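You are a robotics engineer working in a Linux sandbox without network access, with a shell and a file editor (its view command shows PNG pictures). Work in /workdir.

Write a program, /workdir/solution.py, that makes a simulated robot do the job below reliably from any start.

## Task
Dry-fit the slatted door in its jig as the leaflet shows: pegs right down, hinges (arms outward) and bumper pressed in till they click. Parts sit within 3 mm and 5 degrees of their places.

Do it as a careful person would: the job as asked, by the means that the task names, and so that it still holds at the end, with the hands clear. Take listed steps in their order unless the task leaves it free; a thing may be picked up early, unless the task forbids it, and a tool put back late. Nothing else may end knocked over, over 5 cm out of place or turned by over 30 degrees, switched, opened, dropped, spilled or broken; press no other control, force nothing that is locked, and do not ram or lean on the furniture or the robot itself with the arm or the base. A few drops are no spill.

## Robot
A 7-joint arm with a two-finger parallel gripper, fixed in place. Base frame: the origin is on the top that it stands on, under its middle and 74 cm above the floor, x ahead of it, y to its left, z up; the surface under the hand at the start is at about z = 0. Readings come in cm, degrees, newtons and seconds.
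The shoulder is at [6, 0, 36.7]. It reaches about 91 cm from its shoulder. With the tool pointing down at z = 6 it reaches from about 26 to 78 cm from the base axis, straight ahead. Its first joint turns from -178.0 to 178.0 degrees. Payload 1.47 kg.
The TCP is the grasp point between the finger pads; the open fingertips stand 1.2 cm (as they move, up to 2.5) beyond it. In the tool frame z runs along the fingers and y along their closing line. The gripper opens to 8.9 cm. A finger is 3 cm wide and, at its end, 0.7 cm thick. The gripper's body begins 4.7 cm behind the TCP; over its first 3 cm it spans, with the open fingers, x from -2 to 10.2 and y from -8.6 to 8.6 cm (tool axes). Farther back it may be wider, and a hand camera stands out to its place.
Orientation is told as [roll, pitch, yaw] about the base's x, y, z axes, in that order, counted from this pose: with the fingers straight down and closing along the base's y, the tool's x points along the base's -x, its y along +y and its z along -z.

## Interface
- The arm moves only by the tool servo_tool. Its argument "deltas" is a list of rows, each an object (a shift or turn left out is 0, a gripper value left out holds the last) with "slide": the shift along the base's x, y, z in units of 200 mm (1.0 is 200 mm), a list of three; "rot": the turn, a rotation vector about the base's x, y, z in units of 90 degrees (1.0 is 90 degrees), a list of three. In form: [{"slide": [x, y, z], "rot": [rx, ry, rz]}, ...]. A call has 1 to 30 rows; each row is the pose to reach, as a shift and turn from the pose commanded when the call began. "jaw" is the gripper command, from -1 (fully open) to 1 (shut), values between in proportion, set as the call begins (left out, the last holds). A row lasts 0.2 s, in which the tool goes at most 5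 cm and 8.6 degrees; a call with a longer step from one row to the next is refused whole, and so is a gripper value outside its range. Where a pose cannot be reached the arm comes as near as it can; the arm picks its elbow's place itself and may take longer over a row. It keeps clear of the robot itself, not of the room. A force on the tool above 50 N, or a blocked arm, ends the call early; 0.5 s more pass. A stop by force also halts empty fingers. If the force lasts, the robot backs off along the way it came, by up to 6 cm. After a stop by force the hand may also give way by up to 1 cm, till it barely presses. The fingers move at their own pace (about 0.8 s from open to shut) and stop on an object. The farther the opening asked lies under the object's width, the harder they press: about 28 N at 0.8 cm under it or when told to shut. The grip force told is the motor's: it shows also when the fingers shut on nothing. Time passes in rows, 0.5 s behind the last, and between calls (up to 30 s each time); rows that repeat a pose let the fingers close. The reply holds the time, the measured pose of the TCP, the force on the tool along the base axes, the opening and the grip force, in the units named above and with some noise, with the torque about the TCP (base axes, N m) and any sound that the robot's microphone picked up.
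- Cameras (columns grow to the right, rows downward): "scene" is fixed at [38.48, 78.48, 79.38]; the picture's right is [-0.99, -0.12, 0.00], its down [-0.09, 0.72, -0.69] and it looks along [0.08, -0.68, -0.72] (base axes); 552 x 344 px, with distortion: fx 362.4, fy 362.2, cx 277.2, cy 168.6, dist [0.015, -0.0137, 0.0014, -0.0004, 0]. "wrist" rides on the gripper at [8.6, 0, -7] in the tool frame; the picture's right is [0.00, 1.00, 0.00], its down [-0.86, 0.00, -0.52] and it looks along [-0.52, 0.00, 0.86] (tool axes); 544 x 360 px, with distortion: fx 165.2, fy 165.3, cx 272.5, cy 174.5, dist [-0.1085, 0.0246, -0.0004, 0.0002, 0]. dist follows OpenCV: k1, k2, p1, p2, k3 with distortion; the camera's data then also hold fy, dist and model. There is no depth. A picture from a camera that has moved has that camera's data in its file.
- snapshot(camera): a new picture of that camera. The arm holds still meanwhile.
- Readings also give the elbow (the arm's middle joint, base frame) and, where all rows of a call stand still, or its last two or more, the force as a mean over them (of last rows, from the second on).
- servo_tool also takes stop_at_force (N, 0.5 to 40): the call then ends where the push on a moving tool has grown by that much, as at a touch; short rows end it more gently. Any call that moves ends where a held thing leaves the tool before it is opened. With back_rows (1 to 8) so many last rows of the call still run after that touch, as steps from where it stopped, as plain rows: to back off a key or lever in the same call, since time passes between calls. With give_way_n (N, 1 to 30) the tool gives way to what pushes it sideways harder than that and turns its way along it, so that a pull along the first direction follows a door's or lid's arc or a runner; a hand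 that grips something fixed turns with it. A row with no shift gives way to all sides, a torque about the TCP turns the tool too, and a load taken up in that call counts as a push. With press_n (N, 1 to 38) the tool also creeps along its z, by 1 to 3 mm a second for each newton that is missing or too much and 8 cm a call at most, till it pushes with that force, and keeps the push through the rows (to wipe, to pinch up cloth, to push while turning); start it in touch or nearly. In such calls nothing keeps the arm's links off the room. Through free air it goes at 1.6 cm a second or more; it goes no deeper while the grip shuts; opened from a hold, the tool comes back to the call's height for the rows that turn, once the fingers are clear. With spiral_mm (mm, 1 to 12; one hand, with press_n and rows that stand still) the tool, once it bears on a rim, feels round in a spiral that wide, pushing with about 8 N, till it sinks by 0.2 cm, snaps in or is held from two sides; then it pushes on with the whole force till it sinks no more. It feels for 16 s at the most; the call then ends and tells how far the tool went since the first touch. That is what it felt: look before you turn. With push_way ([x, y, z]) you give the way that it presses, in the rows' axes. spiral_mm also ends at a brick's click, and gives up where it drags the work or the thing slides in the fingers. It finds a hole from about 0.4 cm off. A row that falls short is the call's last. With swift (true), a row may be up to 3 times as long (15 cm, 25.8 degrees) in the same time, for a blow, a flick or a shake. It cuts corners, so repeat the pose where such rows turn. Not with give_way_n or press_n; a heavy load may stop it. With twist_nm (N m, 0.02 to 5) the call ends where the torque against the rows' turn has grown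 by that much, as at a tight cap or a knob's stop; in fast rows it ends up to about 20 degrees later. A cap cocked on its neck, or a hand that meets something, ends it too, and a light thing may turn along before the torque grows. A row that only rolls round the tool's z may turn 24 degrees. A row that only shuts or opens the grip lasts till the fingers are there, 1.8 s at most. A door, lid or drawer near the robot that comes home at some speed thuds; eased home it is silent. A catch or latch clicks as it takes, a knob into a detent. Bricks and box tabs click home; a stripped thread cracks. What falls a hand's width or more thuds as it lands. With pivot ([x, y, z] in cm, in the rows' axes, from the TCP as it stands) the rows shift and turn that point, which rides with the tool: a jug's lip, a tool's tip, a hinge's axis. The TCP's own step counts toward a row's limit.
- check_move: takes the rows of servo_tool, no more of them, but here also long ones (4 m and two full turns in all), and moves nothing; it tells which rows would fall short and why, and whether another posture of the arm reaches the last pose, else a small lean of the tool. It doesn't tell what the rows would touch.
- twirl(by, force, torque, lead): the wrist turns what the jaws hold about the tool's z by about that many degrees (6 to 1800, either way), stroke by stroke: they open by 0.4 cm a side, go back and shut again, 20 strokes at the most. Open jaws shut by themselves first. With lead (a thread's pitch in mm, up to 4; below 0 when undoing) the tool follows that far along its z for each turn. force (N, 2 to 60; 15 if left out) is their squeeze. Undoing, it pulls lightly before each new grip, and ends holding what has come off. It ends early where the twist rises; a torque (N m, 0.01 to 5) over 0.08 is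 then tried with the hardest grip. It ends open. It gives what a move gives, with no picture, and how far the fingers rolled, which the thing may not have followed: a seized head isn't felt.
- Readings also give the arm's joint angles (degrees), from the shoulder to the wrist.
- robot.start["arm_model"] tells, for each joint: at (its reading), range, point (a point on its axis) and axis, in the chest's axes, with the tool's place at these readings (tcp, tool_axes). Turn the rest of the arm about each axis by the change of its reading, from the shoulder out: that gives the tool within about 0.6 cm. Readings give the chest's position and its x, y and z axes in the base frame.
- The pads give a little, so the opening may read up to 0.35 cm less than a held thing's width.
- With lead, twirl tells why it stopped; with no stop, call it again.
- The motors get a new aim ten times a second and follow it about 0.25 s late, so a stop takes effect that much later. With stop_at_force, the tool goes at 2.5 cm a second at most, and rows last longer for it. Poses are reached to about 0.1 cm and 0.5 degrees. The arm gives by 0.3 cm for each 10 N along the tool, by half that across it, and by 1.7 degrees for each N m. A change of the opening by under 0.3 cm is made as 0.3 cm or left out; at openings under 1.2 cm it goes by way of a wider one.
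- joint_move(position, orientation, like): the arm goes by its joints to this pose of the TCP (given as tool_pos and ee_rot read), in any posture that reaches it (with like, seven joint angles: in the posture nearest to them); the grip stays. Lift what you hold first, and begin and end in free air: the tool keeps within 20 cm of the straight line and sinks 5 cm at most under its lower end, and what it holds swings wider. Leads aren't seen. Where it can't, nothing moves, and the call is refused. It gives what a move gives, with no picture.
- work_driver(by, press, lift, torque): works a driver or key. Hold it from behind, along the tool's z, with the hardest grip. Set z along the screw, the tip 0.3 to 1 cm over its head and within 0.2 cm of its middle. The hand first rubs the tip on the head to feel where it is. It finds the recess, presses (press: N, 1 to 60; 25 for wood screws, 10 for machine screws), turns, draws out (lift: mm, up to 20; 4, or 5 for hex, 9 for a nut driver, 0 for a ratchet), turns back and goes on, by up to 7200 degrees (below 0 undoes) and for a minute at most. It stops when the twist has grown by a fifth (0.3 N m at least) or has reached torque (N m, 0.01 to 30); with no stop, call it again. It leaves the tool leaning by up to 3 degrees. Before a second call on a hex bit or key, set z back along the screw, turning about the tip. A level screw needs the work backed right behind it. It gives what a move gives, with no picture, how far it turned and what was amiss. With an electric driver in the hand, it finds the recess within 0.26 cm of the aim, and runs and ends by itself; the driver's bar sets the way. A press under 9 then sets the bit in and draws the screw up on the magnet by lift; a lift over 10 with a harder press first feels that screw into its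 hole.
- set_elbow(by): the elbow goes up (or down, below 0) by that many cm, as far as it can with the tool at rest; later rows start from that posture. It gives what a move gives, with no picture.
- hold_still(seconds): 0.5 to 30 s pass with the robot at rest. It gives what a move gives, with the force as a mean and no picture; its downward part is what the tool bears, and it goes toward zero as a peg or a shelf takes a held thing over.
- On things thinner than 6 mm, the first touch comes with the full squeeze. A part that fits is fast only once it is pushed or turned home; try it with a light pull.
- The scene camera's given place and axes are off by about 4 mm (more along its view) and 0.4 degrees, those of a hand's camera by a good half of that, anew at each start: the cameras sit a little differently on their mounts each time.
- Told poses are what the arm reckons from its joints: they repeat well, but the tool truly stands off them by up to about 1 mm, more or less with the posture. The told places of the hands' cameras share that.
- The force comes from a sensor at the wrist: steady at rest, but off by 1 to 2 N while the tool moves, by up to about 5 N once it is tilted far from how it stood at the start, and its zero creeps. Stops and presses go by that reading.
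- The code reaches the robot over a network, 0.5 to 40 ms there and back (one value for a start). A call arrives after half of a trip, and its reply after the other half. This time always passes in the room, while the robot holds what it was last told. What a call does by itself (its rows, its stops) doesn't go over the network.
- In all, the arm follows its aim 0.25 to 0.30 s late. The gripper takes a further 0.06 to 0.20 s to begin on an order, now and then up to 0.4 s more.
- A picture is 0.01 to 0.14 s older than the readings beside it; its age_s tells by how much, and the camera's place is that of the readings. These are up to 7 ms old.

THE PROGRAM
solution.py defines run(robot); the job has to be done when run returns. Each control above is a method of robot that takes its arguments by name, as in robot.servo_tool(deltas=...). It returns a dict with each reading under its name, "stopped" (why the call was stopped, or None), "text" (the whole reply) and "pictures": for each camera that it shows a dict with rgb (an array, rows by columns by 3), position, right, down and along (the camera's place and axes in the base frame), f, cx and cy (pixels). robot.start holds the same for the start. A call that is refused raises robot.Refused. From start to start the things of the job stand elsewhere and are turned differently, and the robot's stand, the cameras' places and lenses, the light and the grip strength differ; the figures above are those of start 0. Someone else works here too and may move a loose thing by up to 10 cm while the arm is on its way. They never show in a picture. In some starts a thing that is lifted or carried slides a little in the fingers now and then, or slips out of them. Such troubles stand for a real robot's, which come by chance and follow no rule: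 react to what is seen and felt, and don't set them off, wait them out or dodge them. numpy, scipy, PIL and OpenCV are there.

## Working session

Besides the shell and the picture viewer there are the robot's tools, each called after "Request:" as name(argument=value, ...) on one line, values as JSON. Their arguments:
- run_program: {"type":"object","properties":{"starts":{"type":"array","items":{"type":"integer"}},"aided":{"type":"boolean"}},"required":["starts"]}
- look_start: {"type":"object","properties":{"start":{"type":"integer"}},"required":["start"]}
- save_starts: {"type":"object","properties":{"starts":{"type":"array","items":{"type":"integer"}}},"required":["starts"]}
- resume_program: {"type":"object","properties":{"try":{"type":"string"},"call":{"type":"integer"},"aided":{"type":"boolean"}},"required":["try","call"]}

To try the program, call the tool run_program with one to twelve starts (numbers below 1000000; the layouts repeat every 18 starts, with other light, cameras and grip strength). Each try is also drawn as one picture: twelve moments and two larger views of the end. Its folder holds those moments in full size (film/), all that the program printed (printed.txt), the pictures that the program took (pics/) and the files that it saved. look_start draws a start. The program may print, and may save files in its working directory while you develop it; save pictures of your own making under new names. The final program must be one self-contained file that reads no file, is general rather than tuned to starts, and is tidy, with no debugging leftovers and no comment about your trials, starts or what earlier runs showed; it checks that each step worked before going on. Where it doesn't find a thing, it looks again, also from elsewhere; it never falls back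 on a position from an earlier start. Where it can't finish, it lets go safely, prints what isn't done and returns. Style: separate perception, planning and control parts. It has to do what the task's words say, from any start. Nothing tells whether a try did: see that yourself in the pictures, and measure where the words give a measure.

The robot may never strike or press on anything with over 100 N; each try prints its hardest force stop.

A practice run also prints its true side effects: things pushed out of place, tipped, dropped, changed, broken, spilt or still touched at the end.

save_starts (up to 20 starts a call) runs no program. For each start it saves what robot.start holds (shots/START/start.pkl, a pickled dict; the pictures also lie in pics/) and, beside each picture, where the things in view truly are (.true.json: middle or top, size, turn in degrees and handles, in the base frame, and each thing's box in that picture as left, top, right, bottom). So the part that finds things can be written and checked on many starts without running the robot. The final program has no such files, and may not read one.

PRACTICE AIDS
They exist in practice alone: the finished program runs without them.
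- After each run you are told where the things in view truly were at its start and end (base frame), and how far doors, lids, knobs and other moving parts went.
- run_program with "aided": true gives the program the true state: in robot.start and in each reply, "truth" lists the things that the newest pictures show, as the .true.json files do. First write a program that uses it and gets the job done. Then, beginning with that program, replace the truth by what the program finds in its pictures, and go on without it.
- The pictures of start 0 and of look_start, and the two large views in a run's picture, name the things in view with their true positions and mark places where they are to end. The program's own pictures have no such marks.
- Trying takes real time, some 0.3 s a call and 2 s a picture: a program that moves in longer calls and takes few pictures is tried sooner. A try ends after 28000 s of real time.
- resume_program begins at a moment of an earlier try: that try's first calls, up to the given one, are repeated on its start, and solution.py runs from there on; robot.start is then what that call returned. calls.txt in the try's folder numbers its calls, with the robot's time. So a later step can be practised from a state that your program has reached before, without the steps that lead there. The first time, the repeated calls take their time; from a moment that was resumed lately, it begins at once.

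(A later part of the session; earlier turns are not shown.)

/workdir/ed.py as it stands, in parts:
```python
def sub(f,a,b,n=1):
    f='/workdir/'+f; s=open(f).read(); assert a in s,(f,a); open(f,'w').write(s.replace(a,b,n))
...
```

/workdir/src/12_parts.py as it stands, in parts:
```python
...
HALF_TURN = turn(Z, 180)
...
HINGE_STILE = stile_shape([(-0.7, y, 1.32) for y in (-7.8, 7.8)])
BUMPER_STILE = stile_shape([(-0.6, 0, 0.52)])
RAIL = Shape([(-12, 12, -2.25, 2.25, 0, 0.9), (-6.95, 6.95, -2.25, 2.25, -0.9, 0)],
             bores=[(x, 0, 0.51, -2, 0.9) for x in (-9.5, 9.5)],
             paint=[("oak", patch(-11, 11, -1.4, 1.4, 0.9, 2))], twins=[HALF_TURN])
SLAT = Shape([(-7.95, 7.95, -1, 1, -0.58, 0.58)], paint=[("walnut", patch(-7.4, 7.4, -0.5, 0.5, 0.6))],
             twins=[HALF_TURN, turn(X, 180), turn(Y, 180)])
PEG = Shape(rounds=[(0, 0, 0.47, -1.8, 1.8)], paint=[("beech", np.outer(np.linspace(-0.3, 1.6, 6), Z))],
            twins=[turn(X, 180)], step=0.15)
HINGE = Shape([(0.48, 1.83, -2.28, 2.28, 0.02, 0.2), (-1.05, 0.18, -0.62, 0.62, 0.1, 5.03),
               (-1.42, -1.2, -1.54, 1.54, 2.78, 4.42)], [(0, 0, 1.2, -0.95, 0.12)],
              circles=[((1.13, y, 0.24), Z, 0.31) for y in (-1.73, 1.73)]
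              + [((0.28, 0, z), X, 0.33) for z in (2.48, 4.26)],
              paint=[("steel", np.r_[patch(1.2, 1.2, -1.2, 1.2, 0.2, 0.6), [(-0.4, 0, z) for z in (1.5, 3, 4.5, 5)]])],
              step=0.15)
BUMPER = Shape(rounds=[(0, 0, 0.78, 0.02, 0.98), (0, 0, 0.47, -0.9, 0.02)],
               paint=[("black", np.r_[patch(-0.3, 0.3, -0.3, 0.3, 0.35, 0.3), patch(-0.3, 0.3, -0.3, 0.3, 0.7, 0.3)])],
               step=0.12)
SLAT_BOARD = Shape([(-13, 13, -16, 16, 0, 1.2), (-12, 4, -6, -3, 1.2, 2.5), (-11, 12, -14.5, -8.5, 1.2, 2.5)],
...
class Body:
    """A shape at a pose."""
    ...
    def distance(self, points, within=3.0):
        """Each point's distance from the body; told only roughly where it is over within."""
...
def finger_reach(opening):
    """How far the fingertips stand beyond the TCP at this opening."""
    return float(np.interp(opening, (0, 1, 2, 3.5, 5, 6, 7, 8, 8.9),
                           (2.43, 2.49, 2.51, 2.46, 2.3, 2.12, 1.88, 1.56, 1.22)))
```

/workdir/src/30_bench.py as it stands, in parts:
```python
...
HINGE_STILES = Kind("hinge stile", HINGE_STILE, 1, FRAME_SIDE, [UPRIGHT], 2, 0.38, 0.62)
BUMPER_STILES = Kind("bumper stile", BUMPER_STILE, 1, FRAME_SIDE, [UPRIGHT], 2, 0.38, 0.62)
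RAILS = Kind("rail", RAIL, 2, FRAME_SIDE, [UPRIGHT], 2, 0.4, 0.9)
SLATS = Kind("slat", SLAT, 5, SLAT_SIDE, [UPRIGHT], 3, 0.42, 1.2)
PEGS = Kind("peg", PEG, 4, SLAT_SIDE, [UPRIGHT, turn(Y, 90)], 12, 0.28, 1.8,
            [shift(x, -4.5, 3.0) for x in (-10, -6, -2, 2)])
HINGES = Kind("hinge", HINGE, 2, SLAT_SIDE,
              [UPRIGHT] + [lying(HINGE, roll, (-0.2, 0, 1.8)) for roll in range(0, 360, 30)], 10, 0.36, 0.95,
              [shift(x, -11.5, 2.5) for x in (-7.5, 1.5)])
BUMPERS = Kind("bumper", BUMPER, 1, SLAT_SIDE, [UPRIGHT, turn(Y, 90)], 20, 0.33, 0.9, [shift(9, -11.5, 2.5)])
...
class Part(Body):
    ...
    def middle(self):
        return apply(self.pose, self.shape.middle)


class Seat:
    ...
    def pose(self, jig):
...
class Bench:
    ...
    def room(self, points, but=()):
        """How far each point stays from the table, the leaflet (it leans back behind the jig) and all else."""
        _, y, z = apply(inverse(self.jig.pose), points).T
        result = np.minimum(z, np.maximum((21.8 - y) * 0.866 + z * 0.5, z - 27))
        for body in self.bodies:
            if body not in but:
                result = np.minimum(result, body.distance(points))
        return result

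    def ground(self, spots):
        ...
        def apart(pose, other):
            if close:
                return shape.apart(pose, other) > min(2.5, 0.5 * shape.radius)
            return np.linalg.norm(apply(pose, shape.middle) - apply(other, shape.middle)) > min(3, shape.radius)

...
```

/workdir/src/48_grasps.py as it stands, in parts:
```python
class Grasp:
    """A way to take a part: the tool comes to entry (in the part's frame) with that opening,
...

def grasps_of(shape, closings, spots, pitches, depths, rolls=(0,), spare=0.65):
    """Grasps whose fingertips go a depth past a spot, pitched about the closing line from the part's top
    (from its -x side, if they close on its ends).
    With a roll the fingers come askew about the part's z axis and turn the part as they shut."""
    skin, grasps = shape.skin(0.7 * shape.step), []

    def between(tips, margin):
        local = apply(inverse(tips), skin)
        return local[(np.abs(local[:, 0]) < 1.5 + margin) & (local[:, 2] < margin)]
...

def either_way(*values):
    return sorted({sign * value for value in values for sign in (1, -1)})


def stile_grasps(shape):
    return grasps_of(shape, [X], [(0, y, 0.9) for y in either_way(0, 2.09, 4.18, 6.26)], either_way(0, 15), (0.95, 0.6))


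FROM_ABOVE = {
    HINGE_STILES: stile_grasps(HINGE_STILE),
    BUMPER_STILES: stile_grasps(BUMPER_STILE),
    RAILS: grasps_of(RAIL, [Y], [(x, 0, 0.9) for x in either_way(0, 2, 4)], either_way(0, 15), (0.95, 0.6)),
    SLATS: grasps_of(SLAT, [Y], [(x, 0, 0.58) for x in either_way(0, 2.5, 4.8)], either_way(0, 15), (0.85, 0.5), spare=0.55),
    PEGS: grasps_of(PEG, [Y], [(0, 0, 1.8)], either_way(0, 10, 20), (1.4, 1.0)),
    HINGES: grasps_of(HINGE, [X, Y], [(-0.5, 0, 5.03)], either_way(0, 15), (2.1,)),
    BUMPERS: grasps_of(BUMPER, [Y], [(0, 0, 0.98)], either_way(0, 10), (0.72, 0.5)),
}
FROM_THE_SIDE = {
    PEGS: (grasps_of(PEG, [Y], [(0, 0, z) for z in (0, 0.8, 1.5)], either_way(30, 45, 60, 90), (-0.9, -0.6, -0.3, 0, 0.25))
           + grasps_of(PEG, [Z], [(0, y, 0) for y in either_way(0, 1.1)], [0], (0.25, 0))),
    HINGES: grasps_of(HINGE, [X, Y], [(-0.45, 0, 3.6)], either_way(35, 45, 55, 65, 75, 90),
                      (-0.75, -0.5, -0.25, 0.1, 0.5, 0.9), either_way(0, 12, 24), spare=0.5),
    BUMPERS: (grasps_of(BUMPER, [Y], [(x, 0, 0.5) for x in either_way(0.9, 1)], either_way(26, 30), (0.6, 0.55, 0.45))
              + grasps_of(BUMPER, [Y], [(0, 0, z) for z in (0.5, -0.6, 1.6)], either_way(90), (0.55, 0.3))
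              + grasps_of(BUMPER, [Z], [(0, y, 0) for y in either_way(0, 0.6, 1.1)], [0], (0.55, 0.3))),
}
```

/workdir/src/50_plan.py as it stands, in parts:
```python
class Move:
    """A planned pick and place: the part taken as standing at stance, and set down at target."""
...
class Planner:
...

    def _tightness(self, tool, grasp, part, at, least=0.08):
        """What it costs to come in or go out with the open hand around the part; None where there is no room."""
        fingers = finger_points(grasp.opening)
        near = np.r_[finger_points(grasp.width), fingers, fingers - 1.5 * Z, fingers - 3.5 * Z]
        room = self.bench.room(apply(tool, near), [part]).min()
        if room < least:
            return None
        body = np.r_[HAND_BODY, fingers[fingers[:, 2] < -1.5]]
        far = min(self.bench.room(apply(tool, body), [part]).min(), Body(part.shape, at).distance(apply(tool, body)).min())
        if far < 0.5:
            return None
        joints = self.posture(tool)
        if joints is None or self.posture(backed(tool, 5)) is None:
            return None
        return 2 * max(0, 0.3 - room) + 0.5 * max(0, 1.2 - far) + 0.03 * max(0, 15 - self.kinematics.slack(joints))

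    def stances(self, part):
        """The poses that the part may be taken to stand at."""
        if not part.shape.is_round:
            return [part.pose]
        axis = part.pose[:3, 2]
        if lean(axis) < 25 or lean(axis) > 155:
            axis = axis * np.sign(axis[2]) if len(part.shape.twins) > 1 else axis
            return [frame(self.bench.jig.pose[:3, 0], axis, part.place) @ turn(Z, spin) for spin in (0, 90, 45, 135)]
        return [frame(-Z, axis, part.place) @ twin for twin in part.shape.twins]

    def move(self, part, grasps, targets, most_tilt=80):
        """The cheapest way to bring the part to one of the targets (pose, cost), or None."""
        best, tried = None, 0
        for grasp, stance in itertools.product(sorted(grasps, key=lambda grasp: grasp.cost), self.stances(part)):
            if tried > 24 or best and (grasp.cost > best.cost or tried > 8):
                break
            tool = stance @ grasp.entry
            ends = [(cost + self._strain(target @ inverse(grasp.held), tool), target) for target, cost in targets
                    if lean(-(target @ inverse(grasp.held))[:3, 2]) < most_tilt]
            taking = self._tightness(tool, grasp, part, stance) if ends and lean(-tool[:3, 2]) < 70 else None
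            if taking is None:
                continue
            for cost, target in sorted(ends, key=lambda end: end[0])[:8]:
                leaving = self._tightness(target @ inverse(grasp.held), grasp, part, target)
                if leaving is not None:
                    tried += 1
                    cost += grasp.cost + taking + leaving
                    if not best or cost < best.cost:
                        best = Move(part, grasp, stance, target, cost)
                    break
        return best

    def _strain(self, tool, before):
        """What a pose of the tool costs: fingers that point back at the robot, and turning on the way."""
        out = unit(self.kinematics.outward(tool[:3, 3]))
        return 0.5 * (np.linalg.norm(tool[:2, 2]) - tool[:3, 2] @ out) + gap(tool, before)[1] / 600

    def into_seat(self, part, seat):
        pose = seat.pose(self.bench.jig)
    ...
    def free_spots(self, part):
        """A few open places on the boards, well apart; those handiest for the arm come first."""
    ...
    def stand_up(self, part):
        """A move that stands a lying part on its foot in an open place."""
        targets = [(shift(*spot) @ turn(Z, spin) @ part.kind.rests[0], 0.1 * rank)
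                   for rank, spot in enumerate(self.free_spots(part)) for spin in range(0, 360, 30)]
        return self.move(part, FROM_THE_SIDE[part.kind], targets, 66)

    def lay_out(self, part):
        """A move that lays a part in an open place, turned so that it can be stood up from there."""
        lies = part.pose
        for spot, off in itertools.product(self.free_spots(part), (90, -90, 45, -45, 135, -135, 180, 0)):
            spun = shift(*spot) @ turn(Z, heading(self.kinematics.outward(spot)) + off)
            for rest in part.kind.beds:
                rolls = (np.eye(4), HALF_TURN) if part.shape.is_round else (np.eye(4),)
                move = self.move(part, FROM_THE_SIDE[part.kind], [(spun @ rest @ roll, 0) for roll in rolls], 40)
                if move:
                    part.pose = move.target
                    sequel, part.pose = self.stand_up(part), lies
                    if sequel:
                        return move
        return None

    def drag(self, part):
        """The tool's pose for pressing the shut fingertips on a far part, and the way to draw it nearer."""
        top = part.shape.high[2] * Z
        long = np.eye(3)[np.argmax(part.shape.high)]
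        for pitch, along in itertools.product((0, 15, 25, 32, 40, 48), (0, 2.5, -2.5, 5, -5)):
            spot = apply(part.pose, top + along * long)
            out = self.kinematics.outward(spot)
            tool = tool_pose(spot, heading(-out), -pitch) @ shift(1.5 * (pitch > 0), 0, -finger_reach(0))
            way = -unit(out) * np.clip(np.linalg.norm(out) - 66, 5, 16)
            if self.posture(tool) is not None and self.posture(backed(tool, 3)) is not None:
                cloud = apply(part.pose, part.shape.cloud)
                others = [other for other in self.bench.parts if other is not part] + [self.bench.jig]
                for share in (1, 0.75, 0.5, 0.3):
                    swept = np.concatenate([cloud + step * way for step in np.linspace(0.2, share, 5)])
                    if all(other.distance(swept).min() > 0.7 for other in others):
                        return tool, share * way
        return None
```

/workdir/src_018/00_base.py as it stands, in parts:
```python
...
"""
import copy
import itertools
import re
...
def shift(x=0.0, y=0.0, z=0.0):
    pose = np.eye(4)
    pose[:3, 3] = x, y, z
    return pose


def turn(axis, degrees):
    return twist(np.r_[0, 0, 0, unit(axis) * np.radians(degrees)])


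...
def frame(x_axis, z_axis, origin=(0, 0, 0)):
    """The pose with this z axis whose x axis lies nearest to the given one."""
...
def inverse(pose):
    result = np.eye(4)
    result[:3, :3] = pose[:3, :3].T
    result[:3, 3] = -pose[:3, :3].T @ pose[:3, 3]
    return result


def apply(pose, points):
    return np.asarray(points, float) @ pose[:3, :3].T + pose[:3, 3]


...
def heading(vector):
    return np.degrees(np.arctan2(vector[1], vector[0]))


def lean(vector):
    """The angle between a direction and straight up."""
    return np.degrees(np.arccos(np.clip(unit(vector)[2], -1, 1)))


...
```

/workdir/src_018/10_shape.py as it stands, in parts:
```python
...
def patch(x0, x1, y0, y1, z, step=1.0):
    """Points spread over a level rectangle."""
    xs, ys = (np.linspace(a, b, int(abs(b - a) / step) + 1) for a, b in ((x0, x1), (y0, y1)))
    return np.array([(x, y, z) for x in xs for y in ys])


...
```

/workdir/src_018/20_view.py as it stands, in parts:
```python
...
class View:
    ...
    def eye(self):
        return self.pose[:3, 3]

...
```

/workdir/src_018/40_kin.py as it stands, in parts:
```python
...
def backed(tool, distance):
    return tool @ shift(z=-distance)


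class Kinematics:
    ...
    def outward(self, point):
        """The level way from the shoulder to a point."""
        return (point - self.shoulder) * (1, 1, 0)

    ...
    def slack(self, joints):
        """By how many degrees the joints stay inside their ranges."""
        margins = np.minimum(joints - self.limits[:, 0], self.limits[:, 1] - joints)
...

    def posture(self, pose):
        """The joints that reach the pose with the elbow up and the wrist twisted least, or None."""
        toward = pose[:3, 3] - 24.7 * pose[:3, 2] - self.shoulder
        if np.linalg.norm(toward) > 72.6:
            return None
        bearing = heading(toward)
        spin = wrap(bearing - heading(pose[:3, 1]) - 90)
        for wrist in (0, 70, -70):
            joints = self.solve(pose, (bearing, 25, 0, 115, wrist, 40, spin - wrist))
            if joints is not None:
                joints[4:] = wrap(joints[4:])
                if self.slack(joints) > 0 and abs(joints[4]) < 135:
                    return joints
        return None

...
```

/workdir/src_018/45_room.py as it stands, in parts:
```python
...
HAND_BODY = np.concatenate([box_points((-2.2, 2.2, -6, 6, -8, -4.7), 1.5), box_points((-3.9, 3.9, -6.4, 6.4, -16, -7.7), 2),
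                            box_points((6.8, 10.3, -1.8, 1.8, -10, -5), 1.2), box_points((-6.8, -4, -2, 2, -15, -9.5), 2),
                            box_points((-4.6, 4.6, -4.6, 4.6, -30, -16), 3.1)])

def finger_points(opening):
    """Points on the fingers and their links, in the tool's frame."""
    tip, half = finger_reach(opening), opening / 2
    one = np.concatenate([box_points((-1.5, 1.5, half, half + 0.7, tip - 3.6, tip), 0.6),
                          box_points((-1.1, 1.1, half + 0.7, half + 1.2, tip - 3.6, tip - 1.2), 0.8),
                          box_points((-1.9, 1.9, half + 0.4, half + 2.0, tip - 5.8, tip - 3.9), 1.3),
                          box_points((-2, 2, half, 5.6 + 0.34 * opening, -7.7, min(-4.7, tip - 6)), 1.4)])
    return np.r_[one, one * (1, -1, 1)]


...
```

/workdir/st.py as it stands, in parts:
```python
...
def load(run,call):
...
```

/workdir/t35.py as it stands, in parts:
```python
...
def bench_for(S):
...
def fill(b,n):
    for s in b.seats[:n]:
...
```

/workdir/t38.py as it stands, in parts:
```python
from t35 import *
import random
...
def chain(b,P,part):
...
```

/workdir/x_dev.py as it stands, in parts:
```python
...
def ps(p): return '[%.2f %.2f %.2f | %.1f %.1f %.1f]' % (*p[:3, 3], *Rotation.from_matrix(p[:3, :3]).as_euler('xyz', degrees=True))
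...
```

View /workdir/v/a.png

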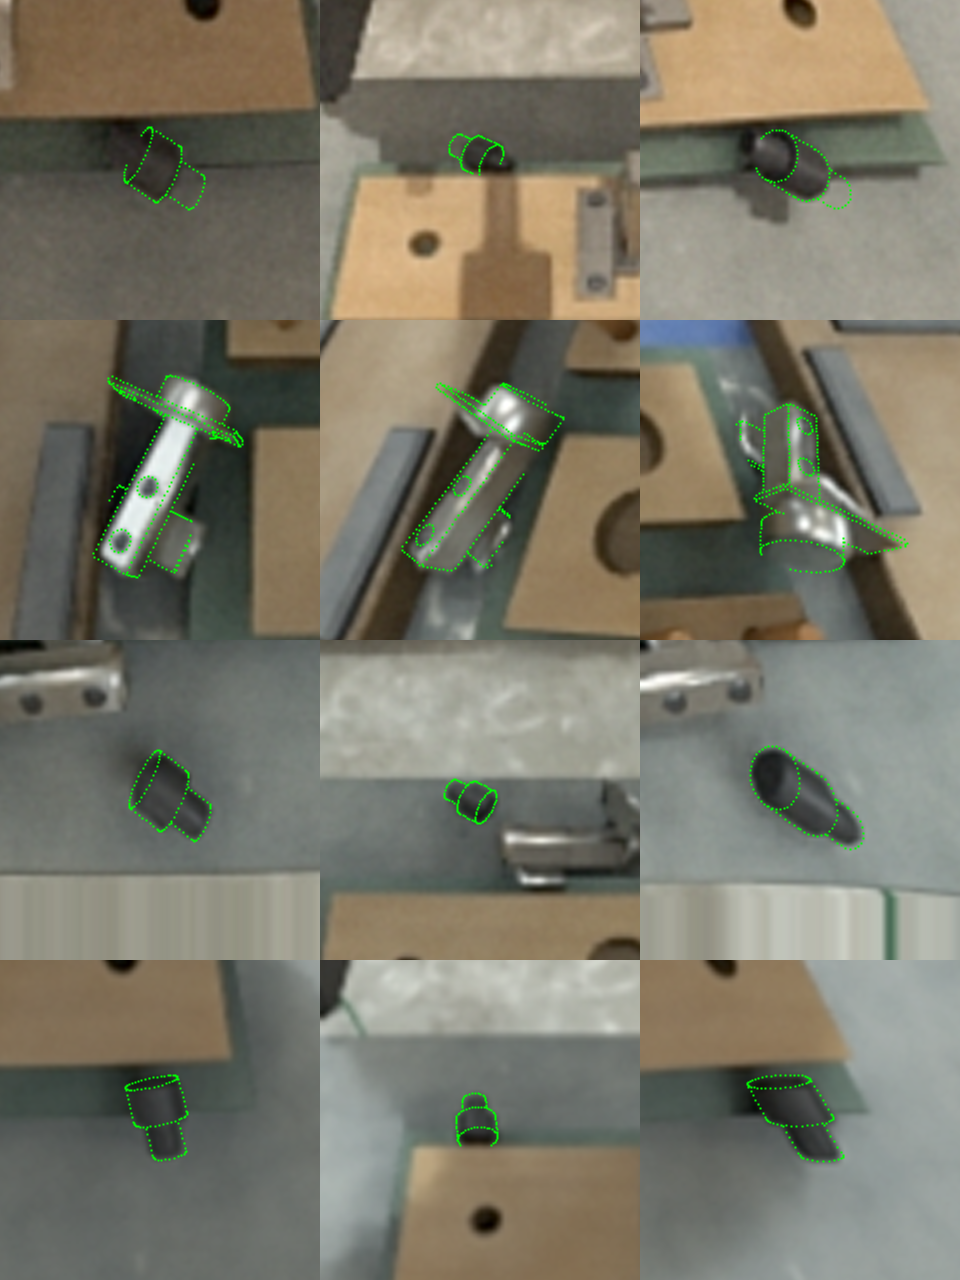

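```bash
cd /workdir && python3 - <<'E'
from ed import *
sub('src/12_parts.py','''               paint=[("black", np.r_[patch(-0.3, 0.3, -0.3, 0.3, 0.35, 0.3), patch(-0.3, 0.3, -0.3, 0.3, 0.7, 0.3)])],
''','''               paint=[("black", np.concatenate([patch(-0.3, 0.3, -0.3, 0.3, z, 0.3) for z in (0.35, 0.7)]
                                               + [patch(-0.1, 0.1, -0.1, 0.1, z, 0.2) for z in (-0.65, -0.5, -0.35)]))],
''')
between('src/48_grasps.py','def grasps_of','def either_way','''def grasps_of(shape, closings, spots, pitches, depths, asides=(0,), rolls=(0,), spare=0.65):
    """Grasps whose fingertips go a depth past a spot, pitched about the closing line from the part's top
    (from its -x side, if they close on its ends) and set aside along their width.
    With a roll the fingers come askew about the part's z axis and turn the part as they shut."""
    skin, grasps = shape.skin(0.7 * shape.step), []

    def between(tips, margin):
        local = apply(inverse(tips), skin)
        return local[(np.abs(local[:, 0]) < 1.5 + margin) & (local[:, 2] < margin)]

    def tool_at(tips, points, width):
        return tips @ shift(0, (points[:, 1].min() + points[:, 1].max()) / 2, -finger_reach(width))

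    for closing, spot, pitch, depth, aside in itertools.product(closings, spots, pitches, depths, asides):
        way = apply(turn(closing, pitch), X if closing[2] else -Z)
        tips = frame(np.cross(closing, way), way, spot) @ shift(aside, 0, depth)
        sure, maybe = between(tips, -0.1), between(tips, 0.15)
        if len(sure) < 4 or np.ptp(maybe[:, 1]) - np.ptp(sure[:, 1]) > 0.1 or sure[:, 2].min() < -5:
            continue
        width = np.ptp(sure[:, 1])
        faces = [sure[np.abs(sure[:, 1] - side) < 0.05] for side in (sure[:, 1].min(), sure[:, 1].max())]
        bearing = min(np.ptp(face[:, ::2], axis=0).sum() for face in faces)
        cost = (2 / (0.2 + bearing) + 0.1 * np.linalg.norm((spot - shape.middle)[:2]) + 0.2 * abs(aside)
                + 0.025 * min(abs(pitch), 30))
        for roll, flip in itertools.product(rolls, (np.eye(4), HALF_TURN)):
            askew = shift(*spot) @ turn(Z, roll) @ inverse(shift(*spot)) @ tips
            swept = between(askew, 0.15)
            grasps.append(Grasp(tool_at(askew, swept, width) @ flip, np.ptp(swept[:, 1]) + 2 * spare,
                                inverse(tool_at(tips, sure, width) @ flip), width, cost + 0.025 * abs(roll)))
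    return grasps


''')
between('src/48_grasps.py','FROM_ABOVE = {',None,'''FROM_ABOVE = {
    HINGE_STILES: stile_grasps(HINGE_STILE),
    BUMPER_STILES: stile_grasps(BUMPER_STILE),
    RAILS: grasps_of(RAIL, [Y], [(x, 0, 0.9) for x in either_way(0, 2, 4)], either_way(0, 15), (0.95, 0.6)),
    SLATS: grasps_of(SLAT, [Y], [(x, 0, 0.58) for x in either_way(0, 2.5, 4.8)], either_way(0, 15), (0.85, 0.5),
                     spare=0.55),
    PEGS: grasps_of(PEG, [Y], [(0, 0, 1.8)], either_way(0, 10, 20), (1.4, 1.0)),
    HINGES: grasps_of(HINGE, [X, Y], [(-0.5, 0, 5.03)], either_way(0, 15, 25), (2.1,)),
    BUMPERS: (grasps_of(BUMPER, [Y], [(0, 0, 0.98)], either_way(0, 10), (0.72, 0.5))
              + grasps_of(BUMPER, [Y], [(0, 0, 0.98)], either_way(22), (0.6, 0.45), either_way(1))),
}
FROM_THE_SIDE = {
    PEGS: (grasps_of(PEG, [Y], [(0, 0, z) for z in (0, 0.8, 1.5)], either_way(30, 45, 60, 90), (-0.9, -0.6, -0.3, 0, 0.25))
           + grasps_of(PEG, [Z], [(0, 0, 0)], [0], (0.25, 0), either_way(0, 1.1))),
    HINGES: grasps_of(HINGE, [X, Y], [(-0.45, 0, 3.6)], either_way(35, 45, 55, 65, 75, 90, 105),
                      (-0.75, -0.5, -0.25, 0.1, 0.5, 0.9), rolls=either_way(0, 12, 24), spare=0.5),
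    BUMPERS: (grasps_of(BUMPER, [Y], [(0, 0, 0.5)], either_way(26, 30), (0.18, 0.11, 0.04), either_way(0.8, 0.9))
              + grasps_of(BUMPER, [Y], [(0, 0, 0.5)], either_way(60, 75, 90, 105, 120), (0.55, 0.35, 0.2),
                          either_way(0, 0.9, 1.3), spare=0.45)
              + grasps_of(BUMPER, [Z], [(0, 0, 0)], [0], (0.55, 0.3), either_way(0, 0.6, 1.1))),
}


''')
between('src/50_plan.py','    def stances(','    def _strain','''    def stances(self, part):
        """The poses that the part may be taken to stand at, with their costs."""
        if not part.shape.is_round:
            return [(part.pose, 0)]
        axis = part.pose[:3, 2]
        if lean(axis) < 25 or lean(axis) > 155:
            axis = axis * np.sign(axis[2]) if len(part.shape.twins) > 1 else axis
            upright = frame(self.bench.jig.pose[:3, 0], axis, part.place)
            return [(upright @ turn(Z, spin), 0) for spin in (0, 90, 45, 135)]
        return [(frame(-Z, axis, part.place) @ twin @ turn(Z, roll), abs(roll) / 20)
                for twin in part.shape.twins for roll in either_way(0, 18, 36)]

    def move(self, part, grasps, targets, most_tilt=80):
        """The cheapest way to bring the part to one of the targets (pose, cost), or None."""
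        best, tried = None, 0
        ways = [(grasp.cost + cost, grasp, stance) for grasp in grasps for stance, cost in self.stances(part)
                if lean(-(stance @ grasp.entry)[:3, 2]) < 70]
        downward = np.array([target[2, :3] for target, _ in targets])
        for least, grasp, stance in sorted(ways, key=lambda way: way[0]):
            if tried > 24 or best and (least > best.cost or tried > 8):
                break
            tool, fitting = stance @ grasp.entry, -downward @ grasp.held[2, :3] > np.cos(np.radians(most_tilt))
            taking = self._tightness(tool, grasp, part, stance) if fitting.any() else None
            if taking is None:
                continue
            ends = [(cost + self._strain(target @ inverse(grasp.held), tool), target)
                    for target, cost in itertools.compress(targets, fitting)]
            for cost, target in sorted(ends, key=lambda end: end[0])[:12]:
                leaving = self._tightness(target @ inverse(grasp.held), grasp, part, target)
                if leaving is not None:
                    tried += 1
                    cost += least + taking + leaving
                    if not best or cost < best.cost:
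                        best = Move(part, grasp, stance, target, cost)
                    break
        return best

''')
between('src/50_plan.py','    def lay_out(','    def drag(','''    def lay_out(self, part):
        """A move that lays a part in an open place, turned so that it can be stood up from there."""
        lies, rolls = part.pose, (np.eye(4), HALF_TURN) if part.shape.is_round else (np.eye(4),)
        beds = [shift(*spot) @ turn(Z, heading(self.kinematics.outward(spot)) + off) @ bed
                for spot in self.free_spots(part) for off in (90, -90, 45, -45, 135, -135) for bed in part.kind.beds]
        targets = [(bed @ roll, 0.01 * rank) for rank, bed in enumerate(beds) for roll in rolls]
        for _ in range(10):
            move = targets and self.move(part, FROM_THE_SIDE[part.kind], targets, 42)
            if not move:
                break
            part.pose = move.target
            sequel, part.pose = self.stand_up(part), lies
            if sequel:
                return move
            targets = [entry for entry in targets if part.shape.apart(entry[0], move.target) > 0.1]
        return None

''')
E
cat > t40.py <<'E'
from t38 import *
for S,kind in ((13,BUMPERS),(16,BUMPERS),(5,BUMPERS),(16,HINGES)):
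    b,P=bench_for(S); fill(b,15 if kind is BUMPERS else 13)
    p=pickle.load(open('v/pose_%d_%s.pkl'%(S,kind.name),'rb'))
    if S==13: p=frame(Z,(.85,-.53,0),(36.88,-15.48,1.98))
    part=Part(kind,b.jig.pose@p); b.parts.append(part)
    print(S,chain(b,P,part),flush=True)
E
python3 t40.py; python3 t38.py
```

```text
13 NONE 6s
16 NONE 34s
5 lay c2.7 t3/0 w1.6 @[-30.  -2.] c3.0 t64/26 w1.6 10s
16 lay c4.0 t21/18 w1.2 @[38.  7.] c1.8 t22/65 w1.2 6s
2 0 lay c1.2 t0/0 w1.9 @[37.  2.] c3.6 t60/30 w1.6 7s
2 70 lay c1.2 t0/0 w1.9 @[37.  2.] c3.6 t60/30 w1.6 11s
2 130 lay c1.3 t0/0 w1.9 @[37.  2.] c3.6 t60/30 w1.6 27s
2 250 lay c1.3 t0/0 w1.9 @[37.  2.] c3.2 t64/26 w1.6 18s
5 6 lay c1.4 t0/0 w1.9 @[-30.   9.] c3.2 t64/26 w1.6 5s
5 186 lay c1.5 t0/0 w1.9 @[-30.  -2.] c3.0 t64/26 w1.6 19s
13 6 NONE 6s
13 186 NONE 6s
16 0 lay c1.4 t0/0 w1.9 @[-30.   9.] c3.1 t64/26 w1.6 30s
16 70 NONE 32s
16 130 NONE 32s
16 250 lay c1.4 t0/0 w1.9 @[-30.   9.] c3.1 t64/26 w1.6 26s
7 0 up c3.5 t60/30 w1.6 2s
7 70 NONE 32s
7 130 NONE 33s
7 250 lay c1.4 t0/0 w1.9 @[-30.   9.] c3.1 t64/26 w1.6 25s
```

```bash
cd /workdir && python3 - <<'E'
from ed import *
sub('src/30_bench.py','''        for body in self.bodies:
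            if body not in but:
                result = np.minimum(result, body.distance(points))
        return result
''','''        middle = points.mean(0)
        reach = np.linalg.norm(points - middle, axis=1).max() + 3
        for body in self.bodies:
            if body not in but and body.distance(middle[None], 0)[0] < reach:
                result = np.minimum(result, body.distance(points))
        return result
''')
sub('src/45_room.py','''def finger_points(opening):''','''@functools.lru_cache(maxsize=None)
def finger_points(opening):''')
sub('src/00_base.py','import copy\n','import functools\n')
between('src/50_plan.py','    def _tightness','    def stances(','''    def _tightness(self, tool, grasp, part, at, least=0.08):
        """What it costs to come in or go out with the open hand around the part; None where there is no room."""
        fingers = finger_points(round(grasp.opening, 1))
        body = apply(tool, np.r_[HAND_BODY, fingers[fingers[:, 2] < -1.5]])
        if body[:, 2].min() < 0.5 or not self.kinematics.spans(tool):
            return None
        near = np.r_[finger_points(round(grasp.width, 1)), fingers, fingers - 1.5 * Z, fingers - 3.5 * Z]
        room = self.bench.room(apply(tool, near[near[:, 2] > -4]), [part]).min()
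        if room < least:
            return None
        far = min(self.bench.room(body, [part]).min(), Body(part.shape, at).distance(body).min())
        joints = self.posture(tool) if far > 0.5 else None
        if joints is None or self.posture(backed(tool, 5)) is None:
            return None
        return 2 * max(0, 0.3 - room) + 0.5 * max(0, 1.2 - far) + 0.03 * max(0, 15 - self.kinematics.slack(joints))

''')
sub('src/40_kin.py','''    def posture(self, pose):
        """The joints that reach the pose with the elbow up and the wrist twisted least, or None."""
        toward = pose[:3, 3] - 24.7 * pose[:3, 2] - self.shoulder
        if np.linalg.norm(toward) > 72.6:
            return None
        bearing = heading(toward)
''','''    def _to_wrist(self, pose):
        return pose[:3, 3] - 24.7 * pose[:3, 2] - self.shoulder

    def spans(self, pose):
        """Whether the arm is long enough for the pose."""
        return np.linalg.norm(self._to_wrist(pose)) < 72.6

    def posture(self, pose):
        """The joints that reach the pose with the elbow up and the wrist twisted least, or None."""
        if not self.spans(pose):
            return None
        bearing = heading(self._to_wrist(pose))
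''')
E
grep -n "copy" src/*.py | head; cat > t41.py <<'E'
from t38 import *
import collections
b,P=bench_for(13); fill(b,15); K=P.kinematics
part=Part(BUMPERS,b.jig.pose@frame(Z,(.85,-.53,0),(36.88,-15.48,1.98))); b.parts.append(part)
print(np.linalg.norm(K.outward(part.place)))
R=[]
for g in FROM_THE_SIDE[BUMPERS]:
  for (st,c) in P.stances(part):
    tool=st@g.entry
    if not K.spans(tool) or lean(-tool[:3,2])>70: continue
    f=finger_points(round(g.opening,1)); near=np.r_[finger_points(round(g.width,1)),f]
    R.append((b.room(apply(tool,near),[part]).min(),g.cost,c,lean(-tool[:3,2]),K.posture(tool) is not None,ps(g.entry),np.linalg.norm(K._to_wrist(tool))))
R.sort(key=lambda r:-r[0])
for r in R[:14]: print('%.2f c%.1f %.1f t%.0f'%r[:4],*r[4:])
E
python3 t41.py
```

```text
src/00_base.py:67:    result = pose.copy()
src/20_view.py:174:    normal, pull = stiffness.copy(), -stiffness @ offset
80.00567042403932
-0.17 c2.8 0.9 t35 True [-2.64 0.00 0.48 | 0.00 60.00 0.00] 70.55736070122317
-0.17 c2.8 0.9 t35 True [-2.64 0.00 0.48 | 0.00 -60.00 180.00] 70.55736070122317
-0.29 c2.6 0.9 t35 True [-2.51 0.00 0.55 | 0.00 60.00 0.00] 70.64095068111025
-0.29 c2.6 0.9 t35 True [-2.51 0.00 0.55 | 0.00 -60.00 180.00] 70.64095068111025
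-0.39 c2.1 0.9 t35 True [-2.44 0.00 0.13 | 0.00 60.00 0.00] 70.24344751521558
-0.39 c2.1 0.9 t35 True [-2.44 0.00 0.13 | 0.00 -60.00 180.00] 70.24344751521558
-0.40 c2.6 0.0 t30 False [-2.51 0.00 0.55 | 0.00 60.00 0.00] 69.13806702008144
-0.40 c2.6 0.0 t30 True [-2.51 0.00 0.55 | 0.00 -60.00 180.00] 69.13806702008144
-0.42 c2.8 0.9 t35 True [-2.64 0.00 0.48 | 0.00 60.00 0.00] 68.6966621834519
-0.42 c2.8 0.9 t35 True [-2.64 0.00 0.48 | 0.00 -60.00 180.00] 68.6966621834519
-0.43 c2.4 0.9 t35 False [-2.34 0.00 0.65 | 0.00 60.00 0.00] 70.75274504787147
-0.43 c2.4 0.9 t35 False [-2.34 0.00 0.65 | 0.00 -60.00 180.00] 70.75274504787147
-0.45 c2.8 0.0 t30 False [-2.64 0.00 0.48 | 0.00 60.00 0.00] 69.04439098422877
-0.45 c2.8 0.0 t30 True [-2.64 0.00 0.48 | 0.00 -60.00 180.00] 69.04439098422877
```

```bash
cd /workdir && cat > t41.py <<'E'
from t38 import *
b,P=bench_for(13); fill(b,15); K=P.kinematics
part=Part(BUMPERS,b.jig.pose@frame(Z,(.85,-.53,0),(36.88,-15.48,1.98))); b.parts.append(part)
R=[]
up=frame(-Z,part.pose[:3,2],part.place)
for pitch,depth,aside in itertools.product((105,112,120,127,135,145),(.45,.3,.15,0,-.15),(0.9,1.2,1.45)):
 for g in grasps_of(BUMPER,[Y],[(0,0,.5)],either_way(pitch),[depth],either_way(aside),spare=.45):
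  for roll in range(-54,55,9):
    tool=up@turn(Z,roll)@g.entry
    if not K.spans(tool) or lean(-tool[:3,2])>70: continue
    f=finger_points(round(g.opening,1)); near=np.r_[finger_points(round(g.width,1)),f]
    r=b.room(apply(tool,near),[part]).min()
    if r>0 and K.posture(tool) is not None:
        line=apply(g.held,np.outer(np.linspace(.02,.98,49),Z)); ins=np.minimum(finger_reach(g.width)-line[:,2],1.5-abs(line[:,0]))
        R.append((r,g.cost,pitch,depth,aside,roll,lean(-tool[:3,2]),ins.max(),(ins>0).mean(),b.room(apply(tool,HAND_BODY),[part]).min()))
R.sort(key=lambda r:-min(r[0],r[7]))
for r in R[:14]: print('room %.2f c%.1f pitch %d depth %.2f aside %.2f roll %d tilt %.0f ins %.2f %.2f body %.1f'%r)
E
python3 t41.py
```

```text
room 0.25 c2.8 pitch 145 depth 0.45 aside 1.45 roll 36 tilt 62 ins 0.21 0.59 body -1.7
room 0.25 c2.8 pitch 145 depth 0.45 aside 1.45 roll 36 tilt 62 ins 0.21 0.59 body 0.1
room 0.18 c2.8 pitch 135 depth 0.45 aside 1.45 roll 36 tilt 55 ins 0.25 0.57 body -0.6
room 0.18 c2.8 pitch 135 depth 0.45 aside 1.45 roll 36 tilt 55 ins 0.25 0.57 body 1.9
room 0.25 c3.0 pitch 135 depth 0.30 aside 1.45 roll 36 tilt 55 ins 0.17 0.51 body -0.6
room 0.17 c3.0 pitch 135 depth 0.30 aside 1.45 roll 45 tilt 60 ins 0.17 0.51 body -0.6
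room 0.25 c3.0 pitch 135 depth 0.30 aside 1.45 roll 36 tilt 55 ins 0.17 0.51 body 1.9
room 0.17 c3.0 pitch 135 depth 0.30 aside 1.45 roll 45 tilt 60 ins 0.17 0.51 body 0.8
room 0.16 c2.8 pitch 135 depth 0.45 aside 1.45 roll 45 tilt 60 ins 0.25 0.57 body -0.6
room 0.16 c2.8 pitch 135 depth 0.45 aside 1.45 roll 45 tilt 60 ins 0.25 0.57 body 0.7
room 0.29 c3.2 pitch 145 depth 0.30 aside 1.45 roll 36 tilt 62 ins 0.15 0.47 body -1.6
room 0.29 c3.2 pitch 145 depth 0.30 aside 1.45 roll 36 tilt 62 ins 0.15 0.47 body 0.2
room 0.16 c3.2 pitch 135 depth 0.00 aside 1.20 roll 36 tilt 55 ins 0.14 0.43 body -0.6
room 0.16 c3.2 pitch 135 depth 0.00 aside 1.20 roll 36 tilt 55 ins 0.14 0.43 body 2.0
```

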